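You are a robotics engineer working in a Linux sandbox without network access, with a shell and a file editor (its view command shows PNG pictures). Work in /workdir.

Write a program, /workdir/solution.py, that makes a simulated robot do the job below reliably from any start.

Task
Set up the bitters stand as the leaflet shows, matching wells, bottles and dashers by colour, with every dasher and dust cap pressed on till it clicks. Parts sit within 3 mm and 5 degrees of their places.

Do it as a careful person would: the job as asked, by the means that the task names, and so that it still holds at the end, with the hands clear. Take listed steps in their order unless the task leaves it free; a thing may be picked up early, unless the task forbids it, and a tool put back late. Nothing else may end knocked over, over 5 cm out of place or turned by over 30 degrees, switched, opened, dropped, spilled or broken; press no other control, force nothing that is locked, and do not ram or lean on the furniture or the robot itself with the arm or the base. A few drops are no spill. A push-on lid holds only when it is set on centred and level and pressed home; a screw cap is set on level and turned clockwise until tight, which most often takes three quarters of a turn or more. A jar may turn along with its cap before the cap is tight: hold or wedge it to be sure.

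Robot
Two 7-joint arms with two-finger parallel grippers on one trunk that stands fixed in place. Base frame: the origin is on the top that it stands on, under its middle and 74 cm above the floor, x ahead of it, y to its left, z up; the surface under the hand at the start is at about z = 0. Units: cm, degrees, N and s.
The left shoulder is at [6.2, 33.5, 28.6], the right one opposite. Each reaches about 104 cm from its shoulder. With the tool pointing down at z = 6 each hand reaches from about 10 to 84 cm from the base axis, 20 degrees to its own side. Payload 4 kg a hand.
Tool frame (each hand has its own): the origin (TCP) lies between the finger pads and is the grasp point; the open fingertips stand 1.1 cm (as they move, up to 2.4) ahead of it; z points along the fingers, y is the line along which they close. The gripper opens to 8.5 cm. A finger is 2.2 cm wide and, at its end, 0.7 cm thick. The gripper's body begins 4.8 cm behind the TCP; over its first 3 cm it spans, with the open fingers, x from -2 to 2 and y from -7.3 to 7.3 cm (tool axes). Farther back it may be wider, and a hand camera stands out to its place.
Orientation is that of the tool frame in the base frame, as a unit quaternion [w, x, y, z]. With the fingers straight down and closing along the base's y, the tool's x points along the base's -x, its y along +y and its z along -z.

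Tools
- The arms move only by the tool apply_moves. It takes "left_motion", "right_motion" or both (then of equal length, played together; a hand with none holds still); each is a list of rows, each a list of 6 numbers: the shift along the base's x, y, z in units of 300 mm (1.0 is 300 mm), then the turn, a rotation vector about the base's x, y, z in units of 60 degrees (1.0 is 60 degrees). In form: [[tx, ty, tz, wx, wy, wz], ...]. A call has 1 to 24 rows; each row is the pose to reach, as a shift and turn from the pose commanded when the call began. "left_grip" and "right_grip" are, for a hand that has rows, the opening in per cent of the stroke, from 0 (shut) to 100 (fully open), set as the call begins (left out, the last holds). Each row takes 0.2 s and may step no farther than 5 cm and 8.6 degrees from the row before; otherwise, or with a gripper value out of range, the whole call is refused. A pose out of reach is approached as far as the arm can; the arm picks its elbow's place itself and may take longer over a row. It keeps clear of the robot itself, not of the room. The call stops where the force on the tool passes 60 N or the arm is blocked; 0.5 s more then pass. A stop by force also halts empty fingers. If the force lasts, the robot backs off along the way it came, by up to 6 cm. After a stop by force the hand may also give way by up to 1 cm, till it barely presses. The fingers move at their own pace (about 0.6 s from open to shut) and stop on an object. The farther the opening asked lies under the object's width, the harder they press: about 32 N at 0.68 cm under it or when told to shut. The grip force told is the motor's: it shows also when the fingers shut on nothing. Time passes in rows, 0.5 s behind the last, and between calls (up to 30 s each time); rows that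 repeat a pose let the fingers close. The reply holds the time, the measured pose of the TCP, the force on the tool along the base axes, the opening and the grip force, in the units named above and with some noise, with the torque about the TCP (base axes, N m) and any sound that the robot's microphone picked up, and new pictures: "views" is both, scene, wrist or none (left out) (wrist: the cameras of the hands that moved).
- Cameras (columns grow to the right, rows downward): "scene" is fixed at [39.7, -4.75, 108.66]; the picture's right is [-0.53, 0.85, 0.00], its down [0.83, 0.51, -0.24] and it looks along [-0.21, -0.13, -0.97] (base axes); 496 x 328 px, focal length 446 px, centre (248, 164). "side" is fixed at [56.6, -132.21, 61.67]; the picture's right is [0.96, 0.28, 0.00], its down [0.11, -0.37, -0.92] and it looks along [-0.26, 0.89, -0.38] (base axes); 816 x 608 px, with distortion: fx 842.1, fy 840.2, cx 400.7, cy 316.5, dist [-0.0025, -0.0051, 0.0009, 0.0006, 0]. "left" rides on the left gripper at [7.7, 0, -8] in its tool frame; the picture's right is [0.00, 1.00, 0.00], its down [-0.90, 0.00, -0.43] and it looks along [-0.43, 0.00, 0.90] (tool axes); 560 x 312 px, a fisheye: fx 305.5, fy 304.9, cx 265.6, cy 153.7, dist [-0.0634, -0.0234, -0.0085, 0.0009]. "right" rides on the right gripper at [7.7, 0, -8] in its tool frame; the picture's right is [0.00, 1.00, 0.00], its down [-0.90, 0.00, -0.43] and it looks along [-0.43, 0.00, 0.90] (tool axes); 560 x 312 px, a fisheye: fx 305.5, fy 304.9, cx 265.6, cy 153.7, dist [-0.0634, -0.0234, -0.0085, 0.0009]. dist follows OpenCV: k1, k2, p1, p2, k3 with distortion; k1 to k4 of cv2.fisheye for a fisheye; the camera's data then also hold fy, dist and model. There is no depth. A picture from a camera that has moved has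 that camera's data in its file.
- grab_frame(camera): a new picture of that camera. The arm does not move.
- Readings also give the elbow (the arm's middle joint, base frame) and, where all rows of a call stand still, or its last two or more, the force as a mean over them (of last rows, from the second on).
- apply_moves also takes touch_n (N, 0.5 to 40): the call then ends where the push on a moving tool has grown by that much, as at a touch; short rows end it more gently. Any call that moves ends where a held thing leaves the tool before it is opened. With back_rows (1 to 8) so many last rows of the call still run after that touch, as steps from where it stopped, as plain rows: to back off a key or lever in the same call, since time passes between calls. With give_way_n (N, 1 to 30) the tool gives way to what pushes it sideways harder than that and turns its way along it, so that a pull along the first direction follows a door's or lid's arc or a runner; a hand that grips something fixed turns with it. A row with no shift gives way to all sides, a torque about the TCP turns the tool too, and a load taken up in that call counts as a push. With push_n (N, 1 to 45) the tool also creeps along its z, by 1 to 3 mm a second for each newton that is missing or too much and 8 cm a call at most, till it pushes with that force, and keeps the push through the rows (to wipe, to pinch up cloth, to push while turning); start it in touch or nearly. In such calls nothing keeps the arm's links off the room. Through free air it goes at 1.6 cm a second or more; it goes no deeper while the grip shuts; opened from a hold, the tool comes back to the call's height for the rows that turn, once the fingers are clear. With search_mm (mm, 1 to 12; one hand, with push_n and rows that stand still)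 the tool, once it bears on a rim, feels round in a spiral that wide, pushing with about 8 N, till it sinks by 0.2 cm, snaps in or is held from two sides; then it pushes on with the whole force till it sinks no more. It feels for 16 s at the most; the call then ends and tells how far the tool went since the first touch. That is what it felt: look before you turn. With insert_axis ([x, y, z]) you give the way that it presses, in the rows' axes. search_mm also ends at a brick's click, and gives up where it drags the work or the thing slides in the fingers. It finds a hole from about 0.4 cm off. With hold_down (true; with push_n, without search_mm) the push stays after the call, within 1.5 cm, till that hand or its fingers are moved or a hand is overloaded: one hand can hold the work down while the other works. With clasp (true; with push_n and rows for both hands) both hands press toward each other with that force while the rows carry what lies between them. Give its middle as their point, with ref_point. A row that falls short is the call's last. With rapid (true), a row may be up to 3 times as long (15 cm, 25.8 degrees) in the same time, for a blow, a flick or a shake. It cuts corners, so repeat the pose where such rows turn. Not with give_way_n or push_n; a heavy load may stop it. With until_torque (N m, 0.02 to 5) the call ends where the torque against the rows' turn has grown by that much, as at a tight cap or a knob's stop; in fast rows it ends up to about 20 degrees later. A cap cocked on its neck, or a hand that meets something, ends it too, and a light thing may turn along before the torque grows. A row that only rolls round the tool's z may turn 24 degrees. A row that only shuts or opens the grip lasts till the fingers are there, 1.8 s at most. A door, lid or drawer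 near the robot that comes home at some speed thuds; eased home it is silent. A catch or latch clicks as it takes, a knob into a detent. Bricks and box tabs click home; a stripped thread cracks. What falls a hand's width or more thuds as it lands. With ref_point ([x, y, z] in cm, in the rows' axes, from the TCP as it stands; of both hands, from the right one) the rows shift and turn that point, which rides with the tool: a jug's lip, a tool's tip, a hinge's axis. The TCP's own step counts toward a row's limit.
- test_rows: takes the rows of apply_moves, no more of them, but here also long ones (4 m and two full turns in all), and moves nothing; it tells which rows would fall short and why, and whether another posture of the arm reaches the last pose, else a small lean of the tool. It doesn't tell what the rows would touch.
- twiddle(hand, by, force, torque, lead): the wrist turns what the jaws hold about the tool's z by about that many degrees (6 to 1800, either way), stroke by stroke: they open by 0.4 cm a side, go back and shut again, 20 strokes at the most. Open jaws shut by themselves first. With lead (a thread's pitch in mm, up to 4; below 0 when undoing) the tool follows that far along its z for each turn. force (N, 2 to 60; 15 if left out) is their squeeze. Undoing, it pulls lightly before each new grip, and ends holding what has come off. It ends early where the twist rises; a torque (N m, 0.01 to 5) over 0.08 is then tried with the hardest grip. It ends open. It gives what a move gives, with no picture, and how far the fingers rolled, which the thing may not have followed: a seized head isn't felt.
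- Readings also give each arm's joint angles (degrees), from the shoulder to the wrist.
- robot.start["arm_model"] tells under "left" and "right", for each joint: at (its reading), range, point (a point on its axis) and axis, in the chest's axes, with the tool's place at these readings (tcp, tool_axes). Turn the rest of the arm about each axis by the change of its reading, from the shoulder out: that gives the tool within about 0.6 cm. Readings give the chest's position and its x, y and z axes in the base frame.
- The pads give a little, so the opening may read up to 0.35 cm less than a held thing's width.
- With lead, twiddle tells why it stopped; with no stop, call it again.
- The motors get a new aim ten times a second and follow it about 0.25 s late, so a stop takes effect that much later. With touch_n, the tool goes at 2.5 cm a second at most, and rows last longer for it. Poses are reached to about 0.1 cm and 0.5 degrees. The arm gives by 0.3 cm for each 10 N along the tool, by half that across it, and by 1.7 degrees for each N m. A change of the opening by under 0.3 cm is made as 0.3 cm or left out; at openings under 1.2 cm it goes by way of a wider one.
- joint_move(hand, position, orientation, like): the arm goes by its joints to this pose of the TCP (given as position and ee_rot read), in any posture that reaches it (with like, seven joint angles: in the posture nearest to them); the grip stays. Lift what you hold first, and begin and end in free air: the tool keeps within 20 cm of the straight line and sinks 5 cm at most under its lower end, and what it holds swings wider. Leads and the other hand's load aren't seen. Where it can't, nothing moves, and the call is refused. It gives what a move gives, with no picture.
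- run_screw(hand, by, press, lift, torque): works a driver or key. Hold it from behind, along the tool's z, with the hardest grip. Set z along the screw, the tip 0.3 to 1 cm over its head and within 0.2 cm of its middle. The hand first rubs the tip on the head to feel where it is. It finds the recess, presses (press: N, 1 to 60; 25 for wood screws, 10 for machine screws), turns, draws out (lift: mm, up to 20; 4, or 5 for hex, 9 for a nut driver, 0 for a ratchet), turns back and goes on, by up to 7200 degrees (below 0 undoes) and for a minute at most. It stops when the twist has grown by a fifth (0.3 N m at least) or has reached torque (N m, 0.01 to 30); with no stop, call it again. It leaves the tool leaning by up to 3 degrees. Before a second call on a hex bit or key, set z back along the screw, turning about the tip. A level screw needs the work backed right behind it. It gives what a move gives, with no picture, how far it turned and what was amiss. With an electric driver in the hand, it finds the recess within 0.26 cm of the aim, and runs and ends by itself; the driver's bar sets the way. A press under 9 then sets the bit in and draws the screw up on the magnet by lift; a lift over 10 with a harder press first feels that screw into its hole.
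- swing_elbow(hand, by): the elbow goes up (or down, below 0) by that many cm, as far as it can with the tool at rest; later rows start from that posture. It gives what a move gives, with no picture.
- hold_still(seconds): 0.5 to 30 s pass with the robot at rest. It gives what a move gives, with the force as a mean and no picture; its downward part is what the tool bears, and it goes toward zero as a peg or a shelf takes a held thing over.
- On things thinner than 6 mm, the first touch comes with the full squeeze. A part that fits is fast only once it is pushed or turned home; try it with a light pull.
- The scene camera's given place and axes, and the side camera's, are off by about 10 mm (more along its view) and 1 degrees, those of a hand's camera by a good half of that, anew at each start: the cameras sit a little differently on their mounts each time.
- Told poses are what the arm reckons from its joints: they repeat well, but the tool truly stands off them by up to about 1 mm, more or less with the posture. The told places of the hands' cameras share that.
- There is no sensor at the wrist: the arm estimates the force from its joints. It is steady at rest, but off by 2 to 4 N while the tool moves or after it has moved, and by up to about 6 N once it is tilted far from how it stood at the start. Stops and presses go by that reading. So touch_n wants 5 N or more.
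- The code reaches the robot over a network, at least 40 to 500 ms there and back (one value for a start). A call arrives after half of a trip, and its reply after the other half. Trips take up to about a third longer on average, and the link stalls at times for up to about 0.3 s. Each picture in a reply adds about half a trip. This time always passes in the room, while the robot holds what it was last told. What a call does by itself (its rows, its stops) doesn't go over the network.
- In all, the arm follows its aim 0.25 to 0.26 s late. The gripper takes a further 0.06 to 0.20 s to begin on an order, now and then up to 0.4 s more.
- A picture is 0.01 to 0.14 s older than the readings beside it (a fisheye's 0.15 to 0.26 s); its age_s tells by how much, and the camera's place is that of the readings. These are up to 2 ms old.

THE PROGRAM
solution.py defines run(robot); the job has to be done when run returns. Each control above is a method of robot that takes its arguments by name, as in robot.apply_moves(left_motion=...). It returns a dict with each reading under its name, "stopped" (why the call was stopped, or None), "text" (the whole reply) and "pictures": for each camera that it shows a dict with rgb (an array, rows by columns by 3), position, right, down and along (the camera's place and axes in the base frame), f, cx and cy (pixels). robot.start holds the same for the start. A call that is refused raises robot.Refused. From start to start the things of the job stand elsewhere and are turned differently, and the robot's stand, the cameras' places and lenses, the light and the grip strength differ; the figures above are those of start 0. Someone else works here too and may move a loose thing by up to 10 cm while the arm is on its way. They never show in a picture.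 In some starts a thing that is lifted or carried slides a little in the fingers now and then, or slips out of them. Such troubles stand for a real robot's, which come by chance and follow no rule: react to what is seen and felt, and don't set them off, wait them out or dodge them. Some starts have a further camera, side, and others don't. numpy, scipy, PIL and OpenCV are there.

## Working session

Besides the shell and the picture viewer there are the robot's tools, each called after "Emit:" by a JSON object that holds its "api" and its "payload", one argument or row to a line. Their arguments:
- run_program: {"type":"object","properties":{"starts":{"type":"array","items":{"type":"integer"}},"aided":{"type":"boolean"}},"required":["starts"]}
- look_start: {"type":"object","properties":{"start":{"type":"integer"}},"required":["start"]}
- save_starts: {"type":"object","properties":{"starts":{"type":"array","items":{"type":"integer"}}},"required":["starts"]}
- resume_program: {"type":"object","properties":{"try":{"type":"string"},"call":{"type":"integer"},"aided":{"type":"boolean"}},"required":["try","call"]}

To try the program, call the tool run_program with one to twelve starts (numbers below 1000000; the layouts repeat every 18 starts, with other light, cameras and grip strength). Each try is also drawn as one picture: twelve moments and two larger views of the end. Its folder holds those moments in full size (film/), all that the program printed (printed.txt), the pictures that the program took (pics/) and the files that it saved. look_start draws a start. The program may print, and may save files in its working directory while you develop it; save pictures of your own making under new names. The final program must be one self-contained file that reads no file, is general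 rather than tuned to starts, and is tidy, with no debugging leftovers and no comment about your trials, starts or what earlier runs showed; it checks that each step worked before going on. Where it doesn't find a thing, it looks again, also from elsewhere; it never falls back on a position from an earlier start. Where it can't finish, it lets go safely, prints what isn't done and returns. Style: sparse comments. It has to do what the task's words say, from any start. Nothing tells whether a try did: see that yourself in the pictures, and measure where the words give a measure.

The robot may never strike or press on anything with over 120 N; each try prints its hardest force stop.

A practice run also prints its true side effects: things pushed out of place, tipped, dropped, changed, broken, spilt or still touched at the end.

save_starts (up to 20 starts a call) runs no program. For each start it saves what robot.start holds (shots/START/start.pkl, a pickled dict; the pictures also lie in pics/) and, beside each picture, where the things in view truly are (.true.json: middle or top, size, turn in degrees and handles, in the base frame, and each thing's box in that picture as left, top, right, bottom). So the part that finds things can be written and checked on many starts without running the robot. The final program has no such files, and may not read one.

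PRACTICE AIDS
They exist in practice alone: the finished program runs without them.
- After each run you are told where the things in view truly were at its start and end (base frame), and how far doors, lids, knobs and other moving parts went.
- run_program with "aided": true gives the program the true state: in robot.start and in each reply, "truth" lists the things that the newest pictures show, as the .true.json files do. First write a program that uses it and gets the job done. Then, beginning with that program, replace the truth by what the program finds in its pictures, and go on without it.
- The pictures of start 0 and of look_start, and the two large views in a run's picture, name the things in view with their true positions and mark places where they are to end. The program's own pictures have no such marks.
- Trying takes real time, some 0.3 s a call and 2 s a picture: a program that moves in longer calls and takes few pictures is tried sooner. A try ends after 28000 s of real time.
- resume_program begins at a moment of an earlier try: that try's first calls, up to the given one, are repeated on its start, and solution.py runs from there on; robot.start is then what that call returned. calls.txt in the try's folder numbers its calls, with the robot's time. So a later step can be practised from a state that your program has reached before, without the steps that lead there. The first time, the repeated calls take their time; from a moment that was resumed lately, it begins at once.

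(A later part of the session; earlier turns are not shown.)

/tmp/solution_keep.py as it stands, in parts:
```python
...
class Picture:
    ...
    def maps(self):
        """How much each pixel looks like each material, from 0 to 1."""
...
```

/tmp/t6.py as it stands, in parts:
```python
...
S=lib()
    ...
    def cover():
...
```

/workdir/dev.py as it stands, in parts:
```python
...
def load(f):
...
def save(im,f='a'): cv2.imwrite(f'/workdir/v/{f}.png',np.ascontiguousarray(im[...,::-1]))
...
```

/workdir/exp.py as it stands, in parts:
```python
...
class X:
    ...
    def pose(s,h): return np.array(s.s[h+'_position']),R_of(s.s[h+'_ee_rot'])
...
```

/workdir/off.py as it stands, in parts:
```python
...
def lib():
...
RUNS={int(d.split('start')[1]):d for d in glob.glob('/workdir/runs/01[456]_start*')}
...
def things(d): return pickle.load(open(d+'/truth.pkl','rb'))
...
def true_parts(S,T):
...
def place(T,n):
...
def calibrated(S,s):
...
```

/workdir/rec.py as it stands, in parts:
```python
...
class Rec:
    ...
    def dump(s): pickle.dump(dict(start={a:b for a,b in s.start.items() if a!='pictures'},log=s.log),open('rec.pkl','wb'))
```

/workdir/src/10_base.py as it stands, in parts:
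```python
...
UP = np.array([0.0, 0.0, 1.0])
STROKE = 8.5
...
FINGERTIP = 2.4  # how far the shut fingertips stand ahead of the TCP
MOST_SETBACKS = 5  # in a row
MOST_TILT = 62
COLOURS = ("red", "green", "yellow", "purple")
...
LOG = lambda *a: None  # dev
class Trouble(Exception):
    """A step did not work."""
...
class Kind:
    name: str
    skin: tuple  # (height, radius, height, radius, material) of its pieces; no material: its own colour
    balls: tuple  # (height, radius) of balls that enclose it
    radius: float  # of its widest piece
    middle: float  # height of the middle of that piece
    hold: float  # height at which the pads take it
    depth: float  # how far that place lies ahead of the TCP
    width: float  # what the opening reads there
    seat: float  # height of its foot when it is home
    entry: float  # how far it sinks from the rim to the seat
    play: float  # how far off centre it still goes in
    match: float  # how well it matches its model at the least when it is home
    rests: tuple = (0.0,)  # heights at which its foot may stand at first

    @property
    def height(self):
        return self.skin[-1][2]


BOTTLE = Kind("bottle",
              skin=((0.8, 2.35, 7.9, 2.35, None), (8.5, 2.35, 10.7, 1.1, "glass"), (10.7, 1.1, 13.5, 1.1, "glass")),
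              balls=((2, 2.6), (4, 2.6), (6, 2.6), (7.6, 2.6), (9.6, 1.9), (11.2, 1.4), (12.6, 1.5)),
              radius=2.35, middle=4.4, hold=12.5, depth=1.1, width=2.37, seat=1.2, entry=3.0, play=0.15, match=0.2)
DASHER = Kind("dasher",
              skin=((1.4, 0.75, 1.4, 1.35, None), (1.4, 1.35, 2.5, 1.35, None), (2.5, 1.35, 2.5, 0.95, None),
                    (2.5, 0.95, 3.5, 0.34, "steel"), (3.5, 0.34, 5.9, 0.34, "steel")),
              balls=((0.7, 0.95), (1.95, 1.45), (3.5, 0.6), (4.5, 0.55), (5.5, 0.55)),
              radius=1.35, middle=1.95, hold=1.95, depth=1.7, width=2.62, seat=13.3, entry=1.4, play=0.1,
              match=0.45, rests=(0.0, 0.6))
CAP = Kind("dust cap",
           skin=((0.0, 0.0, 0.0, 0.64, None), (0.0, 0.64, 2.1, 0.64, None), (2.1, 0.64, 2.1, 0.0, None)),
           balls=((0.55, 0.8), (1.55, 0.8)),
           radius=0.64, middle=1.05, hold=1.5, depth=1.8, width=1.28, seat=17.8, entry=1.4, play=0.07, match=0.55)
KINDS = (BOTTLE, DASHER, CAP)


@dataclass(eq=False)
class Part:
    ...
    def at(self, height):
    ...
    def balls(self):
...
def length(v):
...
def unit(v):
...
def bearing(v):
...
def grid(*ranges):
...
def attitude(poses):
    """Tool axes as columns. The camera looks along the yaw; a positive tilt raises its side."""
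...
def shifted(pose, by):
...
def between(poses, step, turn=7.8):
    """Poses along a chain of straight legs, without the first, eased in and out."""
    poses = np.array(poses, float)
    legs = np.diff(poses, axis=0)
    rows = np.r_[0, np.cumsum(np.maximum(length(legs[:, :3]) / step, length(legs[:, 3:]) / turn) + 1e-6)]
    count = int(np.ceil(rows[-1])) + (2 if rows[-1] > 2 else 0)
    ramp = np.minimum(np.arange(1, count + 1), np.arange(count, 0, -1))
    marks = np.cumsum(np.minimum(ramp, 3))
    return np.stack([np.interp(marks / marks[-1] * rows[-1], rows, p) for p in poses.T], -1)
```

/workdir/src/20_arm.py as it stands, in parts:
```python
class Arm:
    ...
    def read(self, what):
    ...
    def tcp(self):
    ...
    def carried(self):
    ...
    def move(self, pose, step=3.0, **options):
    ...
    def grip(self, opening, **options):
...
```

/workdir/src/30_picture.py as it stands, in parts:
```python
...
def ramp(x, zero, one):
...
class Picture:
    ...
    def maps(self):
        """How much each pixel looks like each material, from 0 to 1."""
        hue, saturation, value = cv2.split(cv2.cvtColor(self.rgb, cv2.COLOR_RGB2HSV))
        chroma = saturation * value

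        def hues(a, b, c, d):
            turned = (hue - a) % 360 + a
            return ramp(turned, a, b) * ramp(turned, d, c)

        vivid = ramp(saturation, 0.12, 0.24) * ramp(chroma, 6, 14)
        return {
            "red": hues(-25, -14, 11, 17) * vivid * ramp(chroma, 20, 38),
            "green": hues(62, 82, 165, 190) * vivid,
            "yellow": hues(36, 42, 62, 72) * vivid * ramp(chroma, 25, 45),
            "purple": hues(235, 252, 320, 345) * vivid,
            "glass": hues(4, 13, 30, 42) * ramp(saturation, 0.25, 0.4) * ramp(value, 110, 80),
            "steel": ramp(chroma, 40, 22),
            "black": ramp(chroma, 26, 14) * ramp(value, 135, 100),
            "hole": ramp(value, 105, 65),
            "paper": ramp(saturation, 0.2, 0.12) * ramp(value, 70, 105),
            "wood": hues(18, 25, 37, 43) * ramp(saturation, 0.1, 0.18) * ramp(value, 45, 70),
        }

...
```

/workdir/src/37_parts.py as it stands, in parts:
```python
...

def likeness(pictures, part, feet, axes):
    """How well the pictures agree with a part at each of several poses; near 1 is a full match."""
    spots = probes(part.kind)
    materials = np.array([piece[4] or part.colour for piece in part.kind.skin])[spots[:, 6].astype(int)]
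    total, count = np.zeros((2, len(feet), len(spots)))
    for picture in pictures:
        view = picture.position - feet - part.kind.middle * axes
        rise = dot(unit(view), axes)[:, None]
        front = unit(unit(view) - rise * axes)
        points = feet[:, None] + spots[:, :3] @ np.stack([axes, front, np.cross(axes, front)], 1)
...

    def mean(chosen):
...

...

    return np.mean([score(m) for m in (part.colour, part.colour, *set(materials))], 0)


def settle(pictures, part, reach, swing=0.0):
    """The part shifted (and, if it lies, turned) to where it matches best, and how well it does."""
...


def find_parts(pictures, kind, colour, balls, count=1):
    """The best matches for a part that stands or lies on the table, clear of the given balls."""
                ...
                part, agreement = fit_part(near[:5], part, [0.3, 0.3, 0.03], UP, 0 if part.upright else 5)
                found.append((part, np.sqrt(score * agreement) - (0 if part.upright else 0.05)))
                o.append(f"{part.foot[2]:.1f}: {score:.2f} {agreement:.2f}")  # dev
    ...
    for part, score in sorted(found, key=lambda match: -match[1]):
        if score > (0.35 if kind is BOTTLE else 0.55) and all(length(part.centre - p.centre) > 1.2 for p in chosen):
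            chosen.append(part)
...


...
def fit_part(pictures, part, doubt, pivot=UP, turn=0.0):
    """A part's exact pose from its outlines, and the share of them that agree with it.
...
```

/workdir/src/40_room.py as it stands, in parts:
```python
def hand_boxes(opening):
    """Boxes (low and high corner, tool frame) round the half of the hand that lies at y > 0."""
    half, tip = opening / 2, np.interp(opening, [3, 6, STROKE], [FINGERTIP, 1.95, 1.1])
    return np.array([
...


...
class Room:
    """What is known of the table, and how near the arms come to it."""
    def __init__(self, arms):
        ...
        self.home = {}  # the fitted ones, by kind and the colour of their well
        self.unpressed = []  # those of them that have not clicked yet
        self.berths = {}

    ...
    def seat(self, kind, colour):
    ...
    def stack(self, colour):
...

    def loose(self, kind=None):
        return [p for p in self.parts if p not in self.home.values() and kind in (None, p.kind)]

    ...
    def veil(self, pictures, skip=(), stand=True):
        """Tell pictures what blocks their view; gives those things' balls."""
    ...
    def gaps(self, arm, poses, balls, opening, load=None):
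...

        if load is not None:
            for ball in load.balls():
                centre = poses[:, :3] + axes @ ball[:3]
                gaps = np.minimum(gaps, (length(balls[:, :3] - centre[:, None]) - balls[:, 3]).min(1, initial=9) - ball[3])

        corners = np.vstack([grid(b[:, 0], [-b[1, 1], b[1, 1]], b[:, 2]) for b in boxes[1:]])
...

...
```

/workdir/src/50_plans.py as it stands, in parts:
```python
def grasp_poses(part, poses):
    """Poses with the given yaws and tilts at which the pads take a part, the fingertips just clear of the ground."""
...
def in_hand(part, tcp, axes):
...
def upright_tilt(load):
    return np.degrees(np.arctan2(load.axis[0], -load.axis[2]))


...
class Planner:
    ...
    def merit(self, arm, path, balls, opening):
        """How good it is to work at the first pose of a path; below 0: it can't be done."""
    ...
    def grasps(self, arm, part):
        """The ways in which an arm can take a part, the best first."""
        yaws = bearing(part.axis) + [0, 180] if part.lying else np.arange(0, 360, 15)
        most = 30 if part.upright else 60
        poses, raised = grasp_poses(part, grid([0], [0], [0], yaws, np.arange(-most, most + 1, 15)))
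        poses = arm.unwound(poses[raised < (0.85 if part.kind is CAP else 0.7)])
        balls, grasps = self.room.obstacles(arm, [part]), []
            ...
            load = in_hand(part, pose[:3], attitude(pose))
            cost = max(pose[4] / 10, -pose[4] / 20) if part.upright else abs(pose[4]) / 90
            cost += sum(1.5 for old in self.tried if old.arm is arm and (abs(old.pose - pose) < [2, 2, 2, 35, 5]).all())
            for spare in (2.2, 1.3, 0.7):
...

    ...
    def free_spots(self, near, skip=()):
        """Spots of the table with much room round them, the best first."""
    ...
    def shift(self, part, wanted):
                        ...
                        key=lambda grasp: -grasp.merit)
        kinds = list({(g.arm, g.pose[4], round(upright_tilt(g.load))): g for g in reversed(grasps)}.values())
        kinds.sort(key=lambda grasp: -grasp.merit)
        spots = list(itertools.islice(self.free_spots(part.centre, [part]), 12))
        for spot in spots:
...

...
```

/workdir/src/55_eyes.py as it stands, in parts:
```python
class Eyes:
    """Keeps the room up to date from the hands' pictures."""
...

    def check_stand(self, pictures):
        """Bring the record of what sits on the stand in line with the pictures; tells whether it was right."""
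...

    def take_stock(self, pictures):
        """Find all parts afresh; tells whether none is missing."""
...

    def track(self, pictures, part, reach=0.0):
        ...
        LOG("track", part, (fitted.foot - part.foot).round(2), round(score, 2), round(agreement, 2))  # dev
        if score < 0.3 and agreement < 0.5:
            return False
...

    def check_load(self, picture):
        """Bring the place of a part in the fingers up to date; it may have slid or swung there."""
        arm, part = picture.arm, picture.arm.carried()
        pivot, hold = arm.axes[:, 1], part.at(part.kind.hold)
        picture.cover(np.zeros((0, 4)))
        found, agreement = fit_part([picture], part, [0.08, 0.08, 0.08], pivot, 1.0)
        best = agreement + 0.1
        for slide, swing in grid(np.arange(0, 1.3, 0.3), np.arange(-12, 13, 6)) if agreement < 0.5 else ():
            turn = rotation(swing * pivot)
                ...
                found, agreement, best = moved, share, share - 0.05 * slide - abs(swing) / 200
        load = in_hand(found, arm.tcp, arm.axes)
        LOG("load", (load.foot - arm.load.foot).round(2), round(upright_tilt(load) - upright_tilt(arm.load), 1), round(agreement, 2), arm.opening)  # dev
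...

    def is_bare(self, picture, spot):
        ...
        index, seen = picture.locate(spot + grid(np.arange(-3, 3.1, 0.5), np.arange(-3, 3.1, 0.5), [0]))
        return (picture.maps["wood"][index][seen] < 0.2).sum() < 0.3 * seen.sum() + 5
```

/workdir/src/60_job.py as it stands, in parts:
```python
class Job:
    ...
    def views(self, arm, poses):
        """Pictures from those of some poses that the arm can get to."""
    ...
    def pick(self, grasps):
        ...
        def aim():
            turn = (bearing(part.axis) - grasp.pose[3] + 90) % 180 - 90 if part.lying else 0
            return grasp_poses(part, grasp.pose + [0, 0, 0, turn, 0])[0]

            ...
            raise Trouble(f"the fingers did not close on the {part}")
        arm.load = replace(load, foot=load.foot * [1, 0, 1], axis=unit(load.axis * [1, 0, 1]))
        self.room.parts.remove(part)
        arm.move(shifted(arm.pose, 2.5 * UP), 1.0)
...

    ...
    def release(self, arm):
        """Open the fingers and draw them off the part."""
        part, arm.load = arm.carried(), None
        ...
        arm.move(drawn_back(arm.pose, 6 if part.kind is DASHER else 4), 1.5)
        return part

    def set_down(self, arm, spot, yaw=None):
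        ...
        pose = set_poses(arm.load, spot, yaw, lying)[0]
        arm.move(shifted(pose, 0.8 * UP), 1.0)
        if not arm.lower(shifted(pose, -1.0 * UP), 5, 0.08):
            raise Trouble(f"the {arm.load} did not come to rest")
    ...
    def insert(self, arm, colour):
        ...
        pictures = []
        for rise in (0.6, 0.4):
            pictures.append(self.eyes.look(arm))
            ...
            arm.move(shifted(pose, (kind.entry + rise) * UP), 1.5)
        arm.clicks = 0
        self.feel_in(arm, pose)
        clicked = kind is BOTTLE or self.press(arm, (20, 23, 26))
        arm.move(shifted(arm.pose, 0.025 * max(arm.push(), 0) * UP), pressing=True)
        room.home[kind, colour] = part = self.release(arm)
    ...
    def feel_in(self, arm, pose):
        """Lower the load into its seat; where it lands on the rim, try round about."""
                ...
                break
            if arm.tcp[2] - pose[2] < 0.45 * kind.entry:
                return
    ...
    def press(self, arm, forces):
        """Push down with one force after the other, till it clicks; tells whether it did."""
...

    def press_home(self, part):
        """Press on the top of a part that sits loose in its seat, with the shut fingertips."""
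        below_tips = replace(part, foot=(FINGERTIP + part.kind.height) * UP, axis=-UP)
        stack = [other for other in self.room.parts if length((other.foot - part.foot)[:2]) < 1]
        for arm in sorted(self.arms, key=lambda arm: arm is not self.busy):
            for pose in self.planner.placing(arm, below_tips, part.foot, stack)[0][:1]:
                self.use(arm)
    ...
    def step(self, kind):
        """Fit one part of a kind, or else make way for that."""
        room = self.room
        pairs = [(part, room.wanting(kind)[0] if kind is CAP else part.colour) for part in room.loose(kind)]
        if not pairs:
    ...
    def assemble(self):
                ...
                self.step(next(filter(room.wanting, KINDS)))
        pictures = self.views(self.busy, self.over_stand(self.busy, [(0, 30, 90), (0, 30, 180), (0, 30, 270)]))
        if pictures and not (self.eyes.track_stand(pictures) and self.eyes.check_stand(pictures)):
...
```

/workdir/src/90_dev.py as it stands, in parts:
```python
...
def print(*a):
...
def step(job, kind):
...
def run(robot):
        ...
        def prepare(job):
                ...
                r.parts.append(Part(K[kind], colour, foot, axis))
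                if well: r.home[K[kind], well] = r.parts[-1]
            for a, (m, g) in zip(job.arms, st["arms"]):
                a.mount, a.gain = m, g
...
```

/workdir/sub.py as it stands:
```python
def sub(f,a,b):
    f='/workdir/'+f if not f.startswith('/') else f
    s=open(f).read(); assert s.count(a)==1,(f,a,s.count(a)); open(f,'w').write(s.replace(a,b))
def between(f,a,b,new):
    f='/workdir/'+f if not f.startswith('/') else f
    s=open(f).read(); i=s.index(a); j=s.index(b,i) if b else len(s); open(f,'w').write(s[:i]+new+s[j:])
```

```bash
cd /workdir && cp -r src /tmp/src_028 && cat > /tmp/e1.py <<'E'
from sub import *
f='src/10_base.py'
sub(f,"hold=12.5, depth=1.1, width=2.37, seat=1.2, entry=3.0, play=0.15, match=0.2)","hold=12.3, depth=1.05, width=2.37, seat=1.2, entry=3.0, play=0.15, match=0.5)")
sub(f,"match=0.45, rests","match=0.85, rests")
sub(f,"hold=1.5, depth=1.8, width=1.28, seat=17.8, entry=1.4, play=0.07, match=0.55)","hold=1.2, depth=1.7, width=1.28, seat=17.8, entry=1.4, play=0.07, match=0.95)")
sub(f,"    match: float  # how well it matches its model at the least when it is home\n","    match: float  # what its colours and outlines score at the least when it is home\n")
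sub(f,'''    @property
    def centre(self):''','''    @property
    def endwise(self):
        """For a part given in the tool frame: whether the pads are on its two ends."""
        return abs(self.axis[1]) > 0.7

    @property
    def width(self):
        return self.kind.height if self.endwise else self.kind.width

    @property
    def centre(self):''')

f='src/30_picture.py'
sub(f,'''        vivid = ramp(saturation, 0.12, 0.24) * ramp(chroma, 6, 14)
''','''        vivid = ramp(saturation, 0.12, 0.24) * ramp(chroma, 6, 14)
        brown = hues(18, 25, 37, 43) * ramp(saturation, 0.1, 0.18)
''')
sub(f,'''            "wood": hues(18, 25, 37, 43) * ramp(saturation, 0.1, 0.18) * ramp(value, 45, 70),
''','''            "brown": brown,
            "wood": brown * ramp(value, 45, 70),
''')

f='src/37_parts.py'
sub(f,"found.append((part, np.sqrt(score * agreement) - (0 if part.upright else 0.05)))","found.append((part, (score + 2 * agreement) / 3 - (0 if part.upright else 0.05)))")
sub(f,"if score > (0.35 if kind is BOTTLE else 0.55) and all(","if score > {BOTTLE: 0.4, DASHER: 0.53, CAP: 0.68}[kind] and all(")

f='src/40_room.py'
sub(f,'''def hand_boxes(opening):''','''def fingertip(opening):
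    return np.interp(opening, [3, 6, STROKE], [FINGERTIP, 1.95, 1.1])


def hand_boxes(opening):''')
sub(f,"half, tip = opening / 2, np.interp(opening, [3, 6, STROKE], [FINGERTIP, 1.95, 1.1])","half, tip = opening / 2, fingertip(opening)")
sub(f,'''        self.unpressed = []  # those of them that have not clicked yet
''','''        self.pressed = set()  # the seats in which a part was pressed home
''')
sub(f,'''    def loose(self, kind=None):''','''    def unpressed(self):
        return [seat for seat in self.home if seat[0] is not BOTTLE and seat not in self.pressed]

    def loose(self, kind=None):''')
sub(f,'''        if load is not None:
            for ball in load.balls():
                centre = poses[:, :3] + axes @ ball[:3]
                gaps = np.minimum(gaps, (length(balls[:, :3] - centre[:, None]) - balls[:, 3]).min(1, initial=9) - ball[3])
''','''        for ball in () if load is None else load.balls():
            to = poses[:, None, :3] + (axes @ ball[:3])[:, None] - balls[:, :3]
            to[..., 2] -= np.clip(to[..., 2], 0, load.kind.slide)
            gaps = np.minimum(gaps, (length(to) - balls[:, 3]).min(1, initial=9) - ball[3])
''')
f='src/10_base.py'
sub(f,'''        return self.skin[-1][2]
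''','''        return self.skin[-1][2]

    @property
    def slide(self):
        """How far it can slide down between the pads before it falls."""
        return min(self.height, self.hold + 1.2 * (self is BOTTLE) + 0.55) - self.hold + FINGERTIP - self.depth
''')
E
./py /tmp/e1.py; grep -n "unpressed\|\.width\|\.match" src/*.py
```

```text
src/10_base.py:111:        return self.kind.height if self.endwise else self.kind.width
src/40_room.py:77:    def unpressed(self):
src/50_plans.py:71:                merit = self.merit(arm, path, balls, part.kind.width + spare)
src/50_plans.py:73:                    grasps.append(Grasp(arm, part, pose, start, part.kind.width + spare, load, merit + spare / 2 - cost))
src/50_plans.py:83:        merits = np.array([self.merit(arm, path, balls, load.kind.width + 1.6) for path in paths])
src/55_eyes.py:43:                if self.score(pictures, part) > 0.6 * part.kind.match:
src/55_eyes.py:49:                if self.score(pictures, part) < part.kind.match:
src/55_eyes.py:53:                room.unpressed += [] if kind is BOTTLE else [part]
src/55_eyes.py:54:        room.unpressed = [part for part in room.unpressed if part in room.home.values()]
src/60_job.py:127:        if abs(arm.opening - part.kind.width) > 0.25:
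src/60_job.py:148:        arm.grip(part.kind.width + 1.6, pressing=True)
src/60_job.py:204:        room.unpressed += [] if clicked else [part]
src/60_job.py:256:                return self.room.unpressed.remove(part)
src/60_job.py:308:        while room.unpressed or any(map(room.wanting, KINDS)):
src/60_job.py:309:            if room.unpressed:
src/60_job.py:310:                self.press_home(room.unpressed[0])
src/60_job.py:344:        for part in self.room.unpressed:
```

```bash
cd /workdir && cat > /tmp/e2.py <<'E'
from sub import *
f='src/10_base.py'
between(f,'''
    @property
    def slide(self):''','''

BOTTLE = Kind''','')
sub(f,'''    seat: float  # height of its foot''','''    slide: float  # how far it can slide down between the pads before it falls
    seat: float  # height of its foot''')
between(f,'BOTTLE = Kind(','KINDS = (','''BOTTLE = Kind("bottle",
              skin=((0.8, 2.35, 7.9, 2.35, None), (8.5, 2.35, 10.7, 1.1, "glass"), (10.7, 1.1, 13.5, 1.1, "glass")),
              balls=((2, 2.6), (4, 2.6), (6, 2.6), (7.6, 2.6), (9.6, 1.9), (11.2, 1.4), (12.6, 1.5)),
              radius=2.35, middle=4.4, hold=12.3, depth=1.05, width=2.37, slide=2.45,
              seat=1.2, entry=3.0, play=0.15, match=0.5)
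DASHER = Kind("dasher",
              skin=((1.4, 0.75, 1.4, 1.35, None), (1.4, 1.35, 2.5, 1.35, None), (2.5, 1.35, 2.5, 0.95, None),
                    (2.5, 0.95, 3.5, 0.34, "steel"), (3.5, 0.34, 5.9, 0.34, "steel")),
              balls=((0.7, 0.95), (1.95, 1.45), (3.5, 0.6), (4.5, 0.55), (5.5, 0.55)),
              radius=1.35, middle=1.95, hold=1.95, depth=1.7, width=2.62, slide=1.25,
              seat=13.3, entry=1.4, play=0.1, match=0.85, rests=(0.0, 0.6))
CAP = Kind("dust cap",
           skin=((0.0, 0.0, 0.0, 0.64, None), (0.0, 0.64, 2.1, 0.64, None), (2.1, 0.64, 2.1, 0.0, None)),
           balls=((0.55, 0.8), (1.55, 0.8)),
           radius=0.64, middle=1.05, hold=1.2, depth=1.7, width=1.28, slide=1.55,
           seat=17.8, entry=1.4, play=0.07, match=0.95)
''')

f='src/50_plans.py'
sub(f,'''    poses = np.array(poses, float)
    poses[..., :3] = part.at(part.kind.hold) - part.kind.depth * attitude(poses)[..., 2]
''','''    poses, kind = np.array(poses, float), part.kind
    axes = attitude(poses)
    endwise = abs(axes[..., 1] @ part.axis) > 0.7
    depth = kind.depth + endwise * (fingertip(kind.height) - FINGERTIP)
    poses[..., :3] = part.at(np.where(endwise, kind.height / 2, kind.hold)) - depth[..., None] * axes[..., 2]
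''')
sub(f,"return np.degrees(np.arctan2(load.axis[0], -load.axis[2]))","return 90 if load.endwise else np.degrees(np.arctan2(load.axis[0], -load.axis[2]))")
sub(f,'''        yaws = bearing(part.axis) + [0, 180] if part.lying else np.arange(0, 360, 15)
        most = 30 if part.upright else 60
        poses, raised = grasp_poses(part, grid([0], [0], [0], yaws, np.arange(-most, most + 1, 15)))
''','''        yaws = np.arange(0, 360, 15 if not part.lying else 180 if part.kind is BOTTLE else 90)
        most = 30 if part.upright else 60
        poses = grid([0], [0], [0], yaws + part.lying * bearing(part.axis), np.arange(-most, most + 1, 15))
        poses, raised = grasp_poses(part, poses)
''')
sub(f,"else abs(pose[4]) / 90\n","else abs(pose[4]) / 90 + 2 * load.endwise\n")
sub(f,"merit = self.merit(arm, path, balls, part.kind.width + spare)","merit = self.merit(arm, path, balls, load.width + spare)")
sub(f,"start, part.kind.width + spare, load,","start, load.width + spare, load,")
sub(f,"balls, load.kind.width + 1.6)","balls, load.width + 1.6)")
sub(f,"kinds = list({(g.arm, g.pose[4], round(upright_tilt(g.load))): g","kinds = list({(g.arm, g.pose[4], g.load.endwise, round(upright_tilt(g.load))): g")
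sub(f,"spots = list(itertools.islice(self.free_spots(part.centre, [part]), 12))","spots = list(itertools.islice(self.free_spots(part.centre, [part]), 36))")

f='src/55_eyes.py'
between(f,"    def check_stand(","    def take_stock(",'''    def shows(self, pictures, part):
        """Whether a part is in its seat; None if that is out of view."""
        score = self.score(pictures, part)
        agreement = fit_part(pictures, part, [0.15, 0.15, 0.08])[1]
        LOG("check", part, round(score, 2), round(agreement, 2))  # dev
        return score + agreement > part.kind.match if agreement else None

    def check_stand(self, pictures):
        """Bring the record of what sits on the stand in line with the pictures; tells whether it was right."""
        room, before = self.room, dict(self.room.home)
        for colour in COLOURS:
            for part in room.stack(colour)[::-1]:
                if self.shows(pictures, part) in (True, None):
                    break
                room.parts.remove(room.home.pop((part.kind, colour)))
            for kind in KINDS[len(room.stack(colour)):]:
                part = Part(kind, "black" if kind is CAP else colour, room.seat(kind, colour))
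                if not self.shows(pictures, part):
                    break
                room.parts.append(part)
                room.home[kind, colour] = part
        return room.home == before

''')
sub(f,"if score < 0.3 and agreement < 0.5:","if score + agreement < 0.72:")
between(f,"    def check_load(","        load = in_hand(found",'''    def check_load(self, picture):
        """Bring the place of a part in the fingers up to date; it may have slid down there."""
        arm, part = picture.arm, picture.arm.carried()
        picture.cover(np.zeros((0, 4)))
        fits = [fit_part([picture], replace(part, foot=part.foot - slide * UP), [0.08, 0.08, 0.15 if slide else 0.08])
                for slide in np.arange(0, part.kind.slide, 0.3)]
        found, agreement = max(fits, key=lambda fit: fit[1] + 0.13 * (fit is fits[0]))
''')
sub(f,'picture.maps["wood"][index][seen] < 0.2','picture.maps["brown"][index][seen] < 0.2')

f='src/60_job.py'
sub(f,"turn = (bearing(part.axis) - grasp.pose[3] + 90) % 180 - 90 if part.lying else 0","turn = (bearing(part.axis) - grasp.pose[3] + 45) % 90 - 45 if part.lying else 0")
sub(f,"if abs(arm.opening - part.kind.width) > 0.25:","if abs(arm.opening - load.width) > 0.25:")
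sub(f,"        arm.load = replace(load, foot=load.foot * [1, 0, 1], axis=unit(load.axis * [1, 0, 1]))\n",
"        arm.load = load if load.endwise else replace(load, foot=load.foot * [1, 0, 1], axis=unit(load.axis * [1, 0, 1]))\n")
between(f,'''        """Open the fingers and draw''',"        return part\n",'''        """Open the fingers and lift them off the part."""
        part, width, arm.load = arm.carried(), arm.load.width, None
        self.room.parts.append(part)
        arm.grip(width + 1.6, pressing=True)
        arm.move(shifted(arm.pose, (6 if part.kind is DASHER else 4) * UP), 1.5)
''')
sub(f,'''        arm.move(shifted(pose, 0.8 * UP), 1.0)
''','''        arm.move(shifted(pose, 1.2 * UP), 1.0)
''')
sub(f,"for rise in (0.6, 0.4):","for rise in (0.9, 0.6):")
sub(f,'''        clicked = kind is BOTTLE or self.press(arm, (20, 23, 26))
''','''        if kind is not BOTTLE and self.press(arm, (20, 23, 26)):
            room.pressed.add((kind, colour))
''')
sub(f,'''        arm.clicks = 0
        self.feel_in(arm, pose)
''','''        room.pressed.discard((kind, colour))
        arm.clicks = 0
        self.feel_in(arm, pose)
''')
sub(f,"        room.unpressed += [] if clicked else [part]\n","")
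sub(f,"if arm.tcp[2] - pose[2] < 0.45 * kind.entry:","if arm.tcp[2] - pose[2] < kind.entry - 0.55:")
sub(f,'''    def press_home(self, part):
        """Press on the top of a part that sits loose in its seat, with the shut fingertips."""
''','''    def press_home(self, seat):
        """Press on the top of a part that sits loose in its seat, with the shut fingertips."""
        part = self.room.home[seat]
''')
sub(f,'''        stack = [other for other in self.room.parts if length((other.foot - part.foot)[:2]) < 1]
''','')
sub(f,"part.foot, stack)[0][:1]:","part.foot, self.room.stack(seat[1]))[0][:1]:")
sub(f,"return self.room.unpressed.remove(part)","return self.room.pressed.add(seat)")
between(f,"        room = self.room\n        while room.unpressed","        pictures = self.views(self.busy",'''        room, idle = self.room, 0
        while room.unpressed() or any(map(room.wanting, KINDS)):
            fitted = len(room.home)
            if room.unpressed():
                self.press_home(room.unpressed()[0])
            else:
                self.step(next(filter(room.wanting, KINDS)))
            idle = idle + 1 if len(room.home) == fitted else 0
            if idle > MOST_SHIFTS:
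                raise Trouble("moving the parts about does not help")
''')
sub(f,'''        for part in self.room.unpressed:
            print(f"Not done: the {part} is not pressed home.")''','''        for kind, colour in self.room.unpressed():
            print(f"Not done: the {kind.name} on the {colour} bottle is not pressed home.")''')
sub('src/10_base.py',"MOST_SETBACKS = 5  # in a row\n","MOST_SETBACKS = 6  # in a row\nMOST_SHIFTS = 8\n")
sub('src/90_dev.py',"                if well: r.home[K[kind], well] = r.parts[-1]\n","                if well: r.home[K[kind], well] = r.parts[-1]; r.pressed.add((K[kind], well))\n")
E
./py /tmp/e2.py; sed -n 1,60p /tmp/t11.py; cat /tmp/t6.py /tmp/all6.sh
```

```text
import sys; sys.path.insert(0,'/workdir')
from off import *
import io,contextlib
S=lib()
class R: pass
def scene(s):
    fake,P,T=calibrated(S,s)
    r=R(); r.start=pickle.load(open(f'shots/{s%18}/start.pkl','rb')); arms=[S.Arm(r,n) for n in('left','right')]
    room=S.Room(arms); room.stand=place(T,'bitters stand'); room.leaflet=place(T,'leaflet'); room.block=place(T,'drying block'); room.parts=true_parts(S,T)
    if s in (25,28):
        for q in room.parts:
            if not q.upright: q.foot,q.axis=q.at(5.9),-q.axis
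    balls=room.veil(P); room.wall=S.find_wall(phase_a(P),room.leaflet); room.bare,room.clutter=S.survey_table(P,balls)
    room.settle_arms(); return room,arms
if __name__=='__main__':
  for s in [int(a) for a in sys.argv[1:]] or sorted(RUNS):
    room,arms=scene(s); pl=S.Planner(room); t0=time.time(); out=[]; busy=arms[1]; home={}
    for kind in (S.BOTTLE,S.DASHER,S.CAP):
        for c in S.COLOURS:
            part=[p for p in room.parts if p.kind is kind and p.colour in (c,'black') and p not in home.values()][0]
            seat=room.well(c)+kind.seat*S.UP; under=[p for (k,cc),p in home.items() if cc==c]
            for _ in range(3):
                g=pl.fittings(part,seat,under,busy)
                if g: break
                w=next(pl.shift(part,lambda p:pl.fittings(p,seat,under,busy)),None)
                if w is None: out.append(f'STUCK {part} {part.foot.round()}'); break
                gr,spot,yaw=w; out.append(f'[{gr.arm.name[0]}{gr.pose[4]:.0f}>{S.upright_tilt(gr.load):.0f} {spot[:2].round().astype(int)} {"lie" if yaw else ""}]')
                if yaw is None: part.foot,part.axis=spot,S.UP
                else:
                    pose=S.set_poses(gr.load,spot,yaw,True)[0]; ax=S.attitude(pose); part.foot,part.axis=pose[:3]+ax@gr.load.foot,ax@gr.load.axis
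            if g: g=g[0]; busy=g.arm; out.append(f'{g.arm.name[0]}{g.pose[4]:.0f}/{g.merit:.1f}')
            part.foot,part.axis=seat,S.UP; home[kind,c]=part
    print(s,'t%.0f'%(time.time()-t0),len(room.clutter),' '.join(out))
import sys; sys.path.insert(0,'/workdir')
from off import *
import io,contextlib
S=lib()
starts=[int(a) for a in sys.argv[1:]] or sorted(RUNS)
E=[]
for s in starts:
    arms,P,T=calibrated(S,s); TP=true_parts(S,T)
    room=S.Room(list(arms.values())); room.stand=place(T,'bitters stand'); room.leaflet=place(T,'leaflet')
    def cover():
        balls=np.vstack([room.fixtures()]+[p.balls() for p in room.parts]+[S.chain(a.shoulder*[1,1,0],a.shoulder,5.6) for a in room.arms])
        for p in P: p.cover(balls)
        return balls
    t0=time.time(); o=io.StringIO(); msg=[]
    with contextlib.redirect_stdout(o):
        for kind in (S.BOTTLE,S.DASHER,S.CAP):
            if kind is S.CAP:
                room.block=S.find_block(P,[p for p in room.parts if p.kind is S.DASHER and p.upright and p.foot[2]>.3])
                B=place(T,'drying block'); msg.append('block %s'%(None if room.block is None else ((room.block-B+90)%180-90).round(1)))
            balls=cover()
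            for c in (S.COLOURS if kind is not S.CAP else ['black']):
                found=S.find_parts(P,kind,c,balls,4 if kind is S.CAP else 1)
                room.parts+=found
    for q in TP:
        c=[p for p in room.parts if p.kind is q.kind and p.colour==q.colour]
        if not c: msg.append(f'MISSING {q}'); continue
        p=min(c,key=lambda p:S.length(p.at(p.kind.middle)-q.at(q.kind.middle))); e=S.length(p.at(p.kind.middle)-q.at(q.kind.middle)); a=np.degrees(np.arccos(min(1,abs(p.axis@q.axis))))
        if p.axis@q.axis<-.5: q.foot,q.axis=q.at(5.9),-q.axis; e=S.length(p.centre-q.centre)
        if abs(p.foot[2]-q.foot[2])>.25: msg.append(f'{q} z {p.foot[2]:.2f} for {q.foot[2]}')
        if e>0.4 or a>5: msg.append(f'{q} {q.foot.round(1)} err {e:.2f} {a:.0f}')
    print(s,'t %.0f'%(time.time()-t0),len(TP),len(room.parts),'; '.join(msg))
    open(f'/tmp/log{s}','w').write(o.getvalue())

(timeout 570 python3 /tmp/t6.py 18 19 20 21 22 23 24 25 26 > /tmp/o1 2>&1 &  timeout 570 python3 /tmp/t6.py 27 28 29 30 31 32 33 34 35 > /tmp/o2 2>&1; wait); cat /tmp/o1 /tmp/o2 | cut -c1-220
```

```bash
cd /workdir && python3 - <<'E'
s=open('/tmp/t6.py').read()
s=s.replace("E=[]\n","E=[]; M=[]\nS.LOG=lambda *a: M.append(a)\n")
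s=s.replace("    print(s,'t %.0f'","""    mer={}
    for a in M:
        if a[0]=='  ':
            ok=any(q.kind.name==a[1] and q.colour==a[2] and S.length(q.centre[:2]-a[3])<2 for q in TP)
            m=max((float(o.split()[1])+2*float(o.split()[2]))/3 for o in a[4]); mer.setdefault((a[1][:3],ok),[]).append(m)
    M.clear(); msg.append(' '.join(f"{k}{'+' if ok else '-'}{(min if ok else max)(v):.2f}" for (k,ok),v in sorted(mer.items())))
    e=S.Eyes(None,room); [e.shows(P,S.Part(S.BOTTLE,c,room.seat(S.BOTTLE,c))) for c in S.COLOURS]; msg.append('empty %.2f'%max(a[2]+a[3] for a in M)); M.clear()
    print(s,'t %.0f'""")
open('/tmp/t6.py','w').write(s)
E
time bash /tmp/all6.sh
```

```text
18 t 25 12 12 block [ 0.1 -0.  -1. ]; yellow dasher z 0.59 for 0.0; yellow dasher [ 40.1 -47.6   0. ] err 0.60 0; bot+0.72 das-0.68 das+0.77 dus-0.44 dus+0.80; empty -0.01
19 t 27 12 12 block [0.2 0.2 0. ]; bot+0.57 das-0.62 das+0.76 dus-0.56 dus+0.81; empty -0.01
20 t 27 12 12 block [0.1 0.2 0. ]; bot+0.70 das-0.57 das+0.73 dus-0.60 dus+0.88; empty 0.00
21 t 22 12 12 block [0.1 0.2 0. ]; bot+0.61 das-0.55 das+0.71 dus-0.58 dus+0.85; empty -0.04
22 t 25 12 12 block [0.1 0.1 0. ]; bot+0.68 das-0.52 das+0.66 dus-0.54 dus+0.79; empty -0.03
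23 t 24 12 12 block [0.1 0.1 0. ]; bot+0.77 das-0.56 das+0.77 dus-0.58 dus+0.91; empty -0.05
24 t 27 12 12 block [0.1 0.2 0. ]; bot+0.56 das-0.55 das+0.70 dus-0.55 dus+0.74; empty -0.02
25 t 25 12 12 block [0.1 0.1 0. ]; bot+0.70 das-0.51 das+0.68 dus-0.58 dus+0.82; empty -0.02
26 t 26 12 12 block [ 0.1 -0.   1. ]; bot+0.69 das-0.55 das+0.65 dus-0.53 dus+0.86; empty -0.01
27 t 27 12 12 block [0.1 0.2 0. ]; bot+0.62 das-0.58 das+0.72 dus-0.57 dus+0.78; empty -0.07
28 t 24 12 11 block [0.  0.1 0. ]; red dasher z 0.04 for 0.6; red dasher [50.2 -5.4  0.6] err 0.68 0; black dust cap [ 57.5 -10.6   0. ] err 11.63 0; bot+0.64 das-0.40 das+0.59 dus-0.56 dus+0.67; empty 0.00
29 t 26 12 12 block [-0.1  0.1 -1. ]; black dust cap [ 42.3 -42.6   0. ] err 0.40 0; bot+0.71 das-0.58 das+0.67 dus-0.47 dus+0.81; empty 0.00
30 t 22 12 12 block [0.2 0.1 0. ]; bot+0.63 das-0.51 das+0.70 dus-0.43 dus+0.75; empty -0.03
31 t 27 12 12 block [0.2 0.1 0. ]; bot+0.72 das-0.56 das+0.77 dus-0.57 dus+0.90; empty -0.03
32 t 20 12 12 block [0.4 0.3 0. ]; bot+0.73 das-0.66 das+0.70 dus-0.60 dus+0.82; empty -0.05
33 t 24 12 12 block [0.2 0.1 0. ]; bot+0.66 das-0.56 das+0.74 dus-0.56 dus+0.82; empty 0.01
34 t 24 12 12 block [0.1 0.1 0. ]; bot+0.67 das-0.53 das+0.70 dus-0.50 dus+0.71; empty -0.01
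35 t 19 12 12 block [ 0.3  0.3 -1. ]; bot+0.67 das-0.31 das+0.68 dus-0.54 dus+0.71; empty -0.08
real	3m52.887s
user	7m21.392s
sys	0m3.170s
```

```bash
cd /workdir && cat > /tmp/b8.py <<'E'
from off import *
import re
S=lib()
T={s%18:true_parts(S,things(d)) for s,d in RUNS.items()}
rows=[]
for d in sorted(glob.glob('/workdir/runs/02[2-9]*')):
    s=int(d.split('start')[1])%18
    if not os.path.exists(d+'/log.txt'): continue
    for l in open(d+'/log.txt'):
        m=re.match(r"\[(\d+) \d+s\] +(dasher|bottle) (\w+) \[(.*?)\] (.*)",l)
        if m:
            xy=np.array(m[4].split(),float); dist=min(np.linalg.norm(xy-t.centre[:2]) for t in T[s] if t.kind.name==m[2] and t.colour==m[3])
            c=max(((float(a),float(b)) for z,a,b in re.findall(r"(-?[\d.]+): ([\d.]+) ([\d.]+)",m[5])),key=sum)
            rows.append((dist<3.5,m[2]=='dasher',*c,d.split('/')[-1],m[1],m[3],xy))
im=np.full((520,1040,3),255,'u1')
for o in (0,520):
  for k in range(11): cv2.line(im,(o+k*50,0),(o+k*50,520),(200,200,200)); cv2.line(im,(o,510-k*50),(o+500,510-k*50),(200,200,200))
for ok,up,a,b,*_ in rows:
    cv2.circle(im,(int(a*500)+(0 if up else 520),510-int(b*500)),3,(0,150,0) if ok else (255,0,0),-1)
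save(im)
for r in rows:
    if r[1] and (not r[0] and r[2]+r[3]>1.12 or r[0] and r[2]+r[3]<1.25): print(r[0],*r[2:])
E
./py /tmp/b8.py
```

```text
False 0.64 0.53 022_start37 87 green [ 28.  -54.4]
False 0.67 0.59 022_start37 87 yellow [ 22.4 -54.4]
False 0.67 0.5 022_start40 87 yellow [ 22.4 -54. ]
False 0.68 0.51 022_start42 86 yellow [ 22.  -49.6]
False 0.65 0.52 022_start42 146 yellow [ 22.4 -49.6]
False 0.82 0.82 022_start42 339 purple [22.4 10. ]
False 0.69 0.51 022_start43 89 yellow [ 22.4 -54.4]
False 0.65 0.52 022_start43 128 yellow [ 22.4 -54.4]
False 0.54 0.59 022_start48 149 red [ 22.4 -68.4]
False 0.33 0.89 022_start48 149 red [ 18.8 -28.8]
False 0.82 0.72 022_start48 326 red [ 22.  -11.2]
False 0.64 0.5 022_start49 208 yellow [ 22.4 -54.4]
False 0.68 0.49 022_start50 84 yellow [ 17.6 -49.2]
False 0.67 0.48 022_start51 87 yellow [ 22.4 -64.4]
False 0.59 0.62 022_start51 169 yellow [ 22.4 -64.4]
False 0.65 0.8 022_start53 302 red [ 38. -10.]
False 0.67 0.84 022_start53 323 red [ 38. -10.]
True 0.68 0.54 028_start38 348 yellow [ 15.6 -32.4]
False 0.68 0.52 028_start40 112 yellow [ 22.4 -54. ]
False 0.62 0.52 028_start41 110 green [ 28.  -54.4]
False 0.68 0.52 028_start41 110 yellow [ 22.4 -54.4]
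False 0.69 0.54 028_start43 107 yellow [ 22.4 -54.4]
False 0.83 0.67 028_start43 376 yellow [18.  4.]
False 0.64 0.55 028_start43 376 yellow [ 22.4 -54.4]
False 0.8 0.73 028_start43 461 yellow [27.2 22. ]
False 0.52 0.64 028_start43 461 yellow [ 22. -54.]
False 0.63 0.62 028_start43 716 yellow [ 22.4 -54. ]
False 0.67 0.81 028_start43 716 yellow [30.8 15.6]
False 0.72 0.75 028_start43 754 yellow [30.8 16. ]
False 0.67 0.55 028_start44 110 yellow [ 22.4 -64.4]
False 0.75 0.69 028_start48 343 red [19.6 -4. ]
False 0.46 0.8 028_start50 110 red [44. 18.]
False 0.34 0.9 028_start50 110 red [16.  -8.8]
False 0.68 0.48 028_start50 110 yellow [ 17.6 -49.2]
False 0.71 0.52 028_start50 353 yellow [ 13.6 -38. ]
False 0.64 0.49 028_start50 353 yellow [ 17.6 -49.6]
False 0.64 0.7 028_start50 387 yellow [ 13.6 -38. ]
False 0.67 0.58 028_start50 416 yellow [ 13.2 -38. ]
False 0.72 0.59 028_start50 434 yellow [ 13.6 -38. ]
False 0.71 0.56 028_start50 472 yellow [ 13.2 -38. ]
False 0.64 0.52 028_start50 513 yellow [ 17.6 -49.6]
False 0.66 0.58 028_start50 513 yellow [ 13.6 -38. ]
False 0.38 0.82 028_start53 237 yellow [50. -4.]
```

View /workdir/v/a.png

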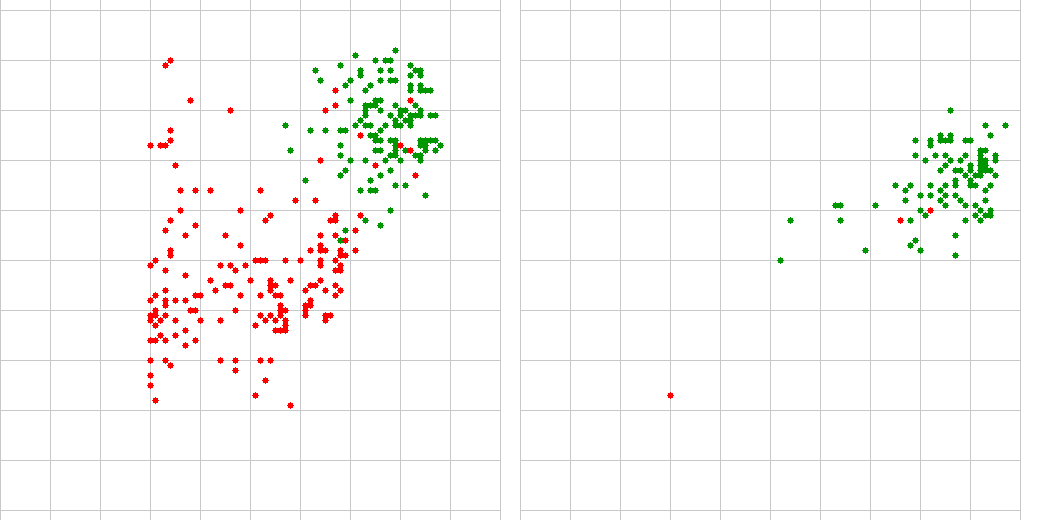

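```bash
cd /workdir && cat > /tmp/c4.py <<'E'
from off import *
import inspect
S=lib()
src=open('/workdir/src/37_parts.py').read(); i=src.index('def likeness'); j=src.index('def settle')
exec(src[i:j].replace('def likeness','def like2').replace('return np.mean([score(m) for m in (part.colour, part.colour, *set(materials))], 0)','return [float(score(m)[0]) for m in (part.colour,"steel")]'),S.__dict__)
fit=S.fit_part; rows=[]
def spy(pictures,part,*a):
    q,ag=fit(pictures,part,*a)
    if part.kind is S.DASHER: rows.append((q,ag,*S.like2(pictures,q,q.foot[None],q.axis[None])))
    return q,ag
S.fit_part=spy; out=[]
for s in map(int,sys.argv[1:]):
    arms,P,T=calibrated(S,s); TP=true_parts(S,T)
    room=S.Room(list(arms.values())); room.stand=place(T,'bitters stand'); room.leaflet=place(T,'leaflet'); room.parts=[p for p in TP if p.kind is S.BOTTLE]
    for sub in (P,P[12::2],P[13::3]):
        balls=room.veil(sub)
        for c in S.COLOURS:
            rows.clear(); S.find_parts(sub,S.DASHER,c,balls); q=[t for t in TP if t.kind is S.DASHER and t.colour==c][0]
            tr=[r for r in rows if S.length(r[0].centre-q.centre)<2.5]
            if tr: out.append((1,*max(tr,key=lambda r:r[1]+r[2]+r[3])[1:],s,c))
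            out+=[(0,*r[1:],s,c) for r in rows if r not in tr]
pickle.dump(out,open(f'/tmp/c4_{sys.argv[1]}.pkl','wb'))
E
time (./py /tmp/c4.py 18 19 20 21 22 23 24 25 26 & ./py /tmp/c4.py 27 28 29 30 31 32 33 34 35; wait)
cat > /tmp/c5.py <<'E'
from off import *
D=[x for f in glob.glob('/tmp/c4_*.pkl') for x in pickle.load(open(f,'rb'))]
im=np.full((520,1040,3),255,'u1')
for o in (0,520):
  for k in range(11): cv2.line(im,(o+k*50,0),(o+k*50,520),(200,200,200)); cv2.line(im,(o,510-k*50),(o+500,510-k*50),(200,200,200))
for ok,ag,c,st,*_ in D:
    col=(0,150,0) if ok else (255,0,0)
    cv2.circle(im,(int(c*500),410-int(st*400)),3,col,-1); cv2.circle(im,(520+int((c+st)/2*500),510-int(ag*500)),3,col,-1)
save(im)
A=np.array([d[:4] for d in D],float); ok=A[:,0]>0
for w in ((2,.75,.25),(1,.75,.25),(1,.5,.5),(.5,.5,.5),(1,.6,.4),(1,.3,.7),(0,.5,.5)):
    m=A[:,1:]@np.array(w)/sum(w); print(w,np.percentile(m[ok],[0,2,5,10,50]),np.percentile(m[~ok],[50,90,95,98,100]))
E
./py /tmp/c5.py
```

```text
(2, 0.75, 0.25) [0.39 0.6  0.65 0.67 0.76] [0.43 0.57 0.62 0.65 0.69]
(1, 0.75, 0.25) [0.41 0.62 0.64 0.67 0.75] [0.42 0.54 0.56 0.58 0.61]
(1, 0.5, 0.5) [0.33 0.57 0.62 0.65 0.73] [0.36 0.48 0.52 0.61 0.67]
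(0.5, 0.5, 0.5) [0.33 0.56 0.58 0.62 0.73] [0.33 0.44 0.47 0.54 0.61]
(1, 0.6, 0.4) [0.36 0.59 0.62 0.66 0.74] [0.39 0.5  0.53 0.57 0.63]
(1, 0.3, 0.7) [0.27 0.54 0.58 0.61 0.73] [0.32 0.45 0.56 0.68 0.76]
(0, 0.5, 0.5) [0.32 0.46 0.52 0.57 0.71] [0.24 0.41 0.43 0.44 0.51]
real	2m17.963s
user	4m17.107s
sys	0m1.336s
```

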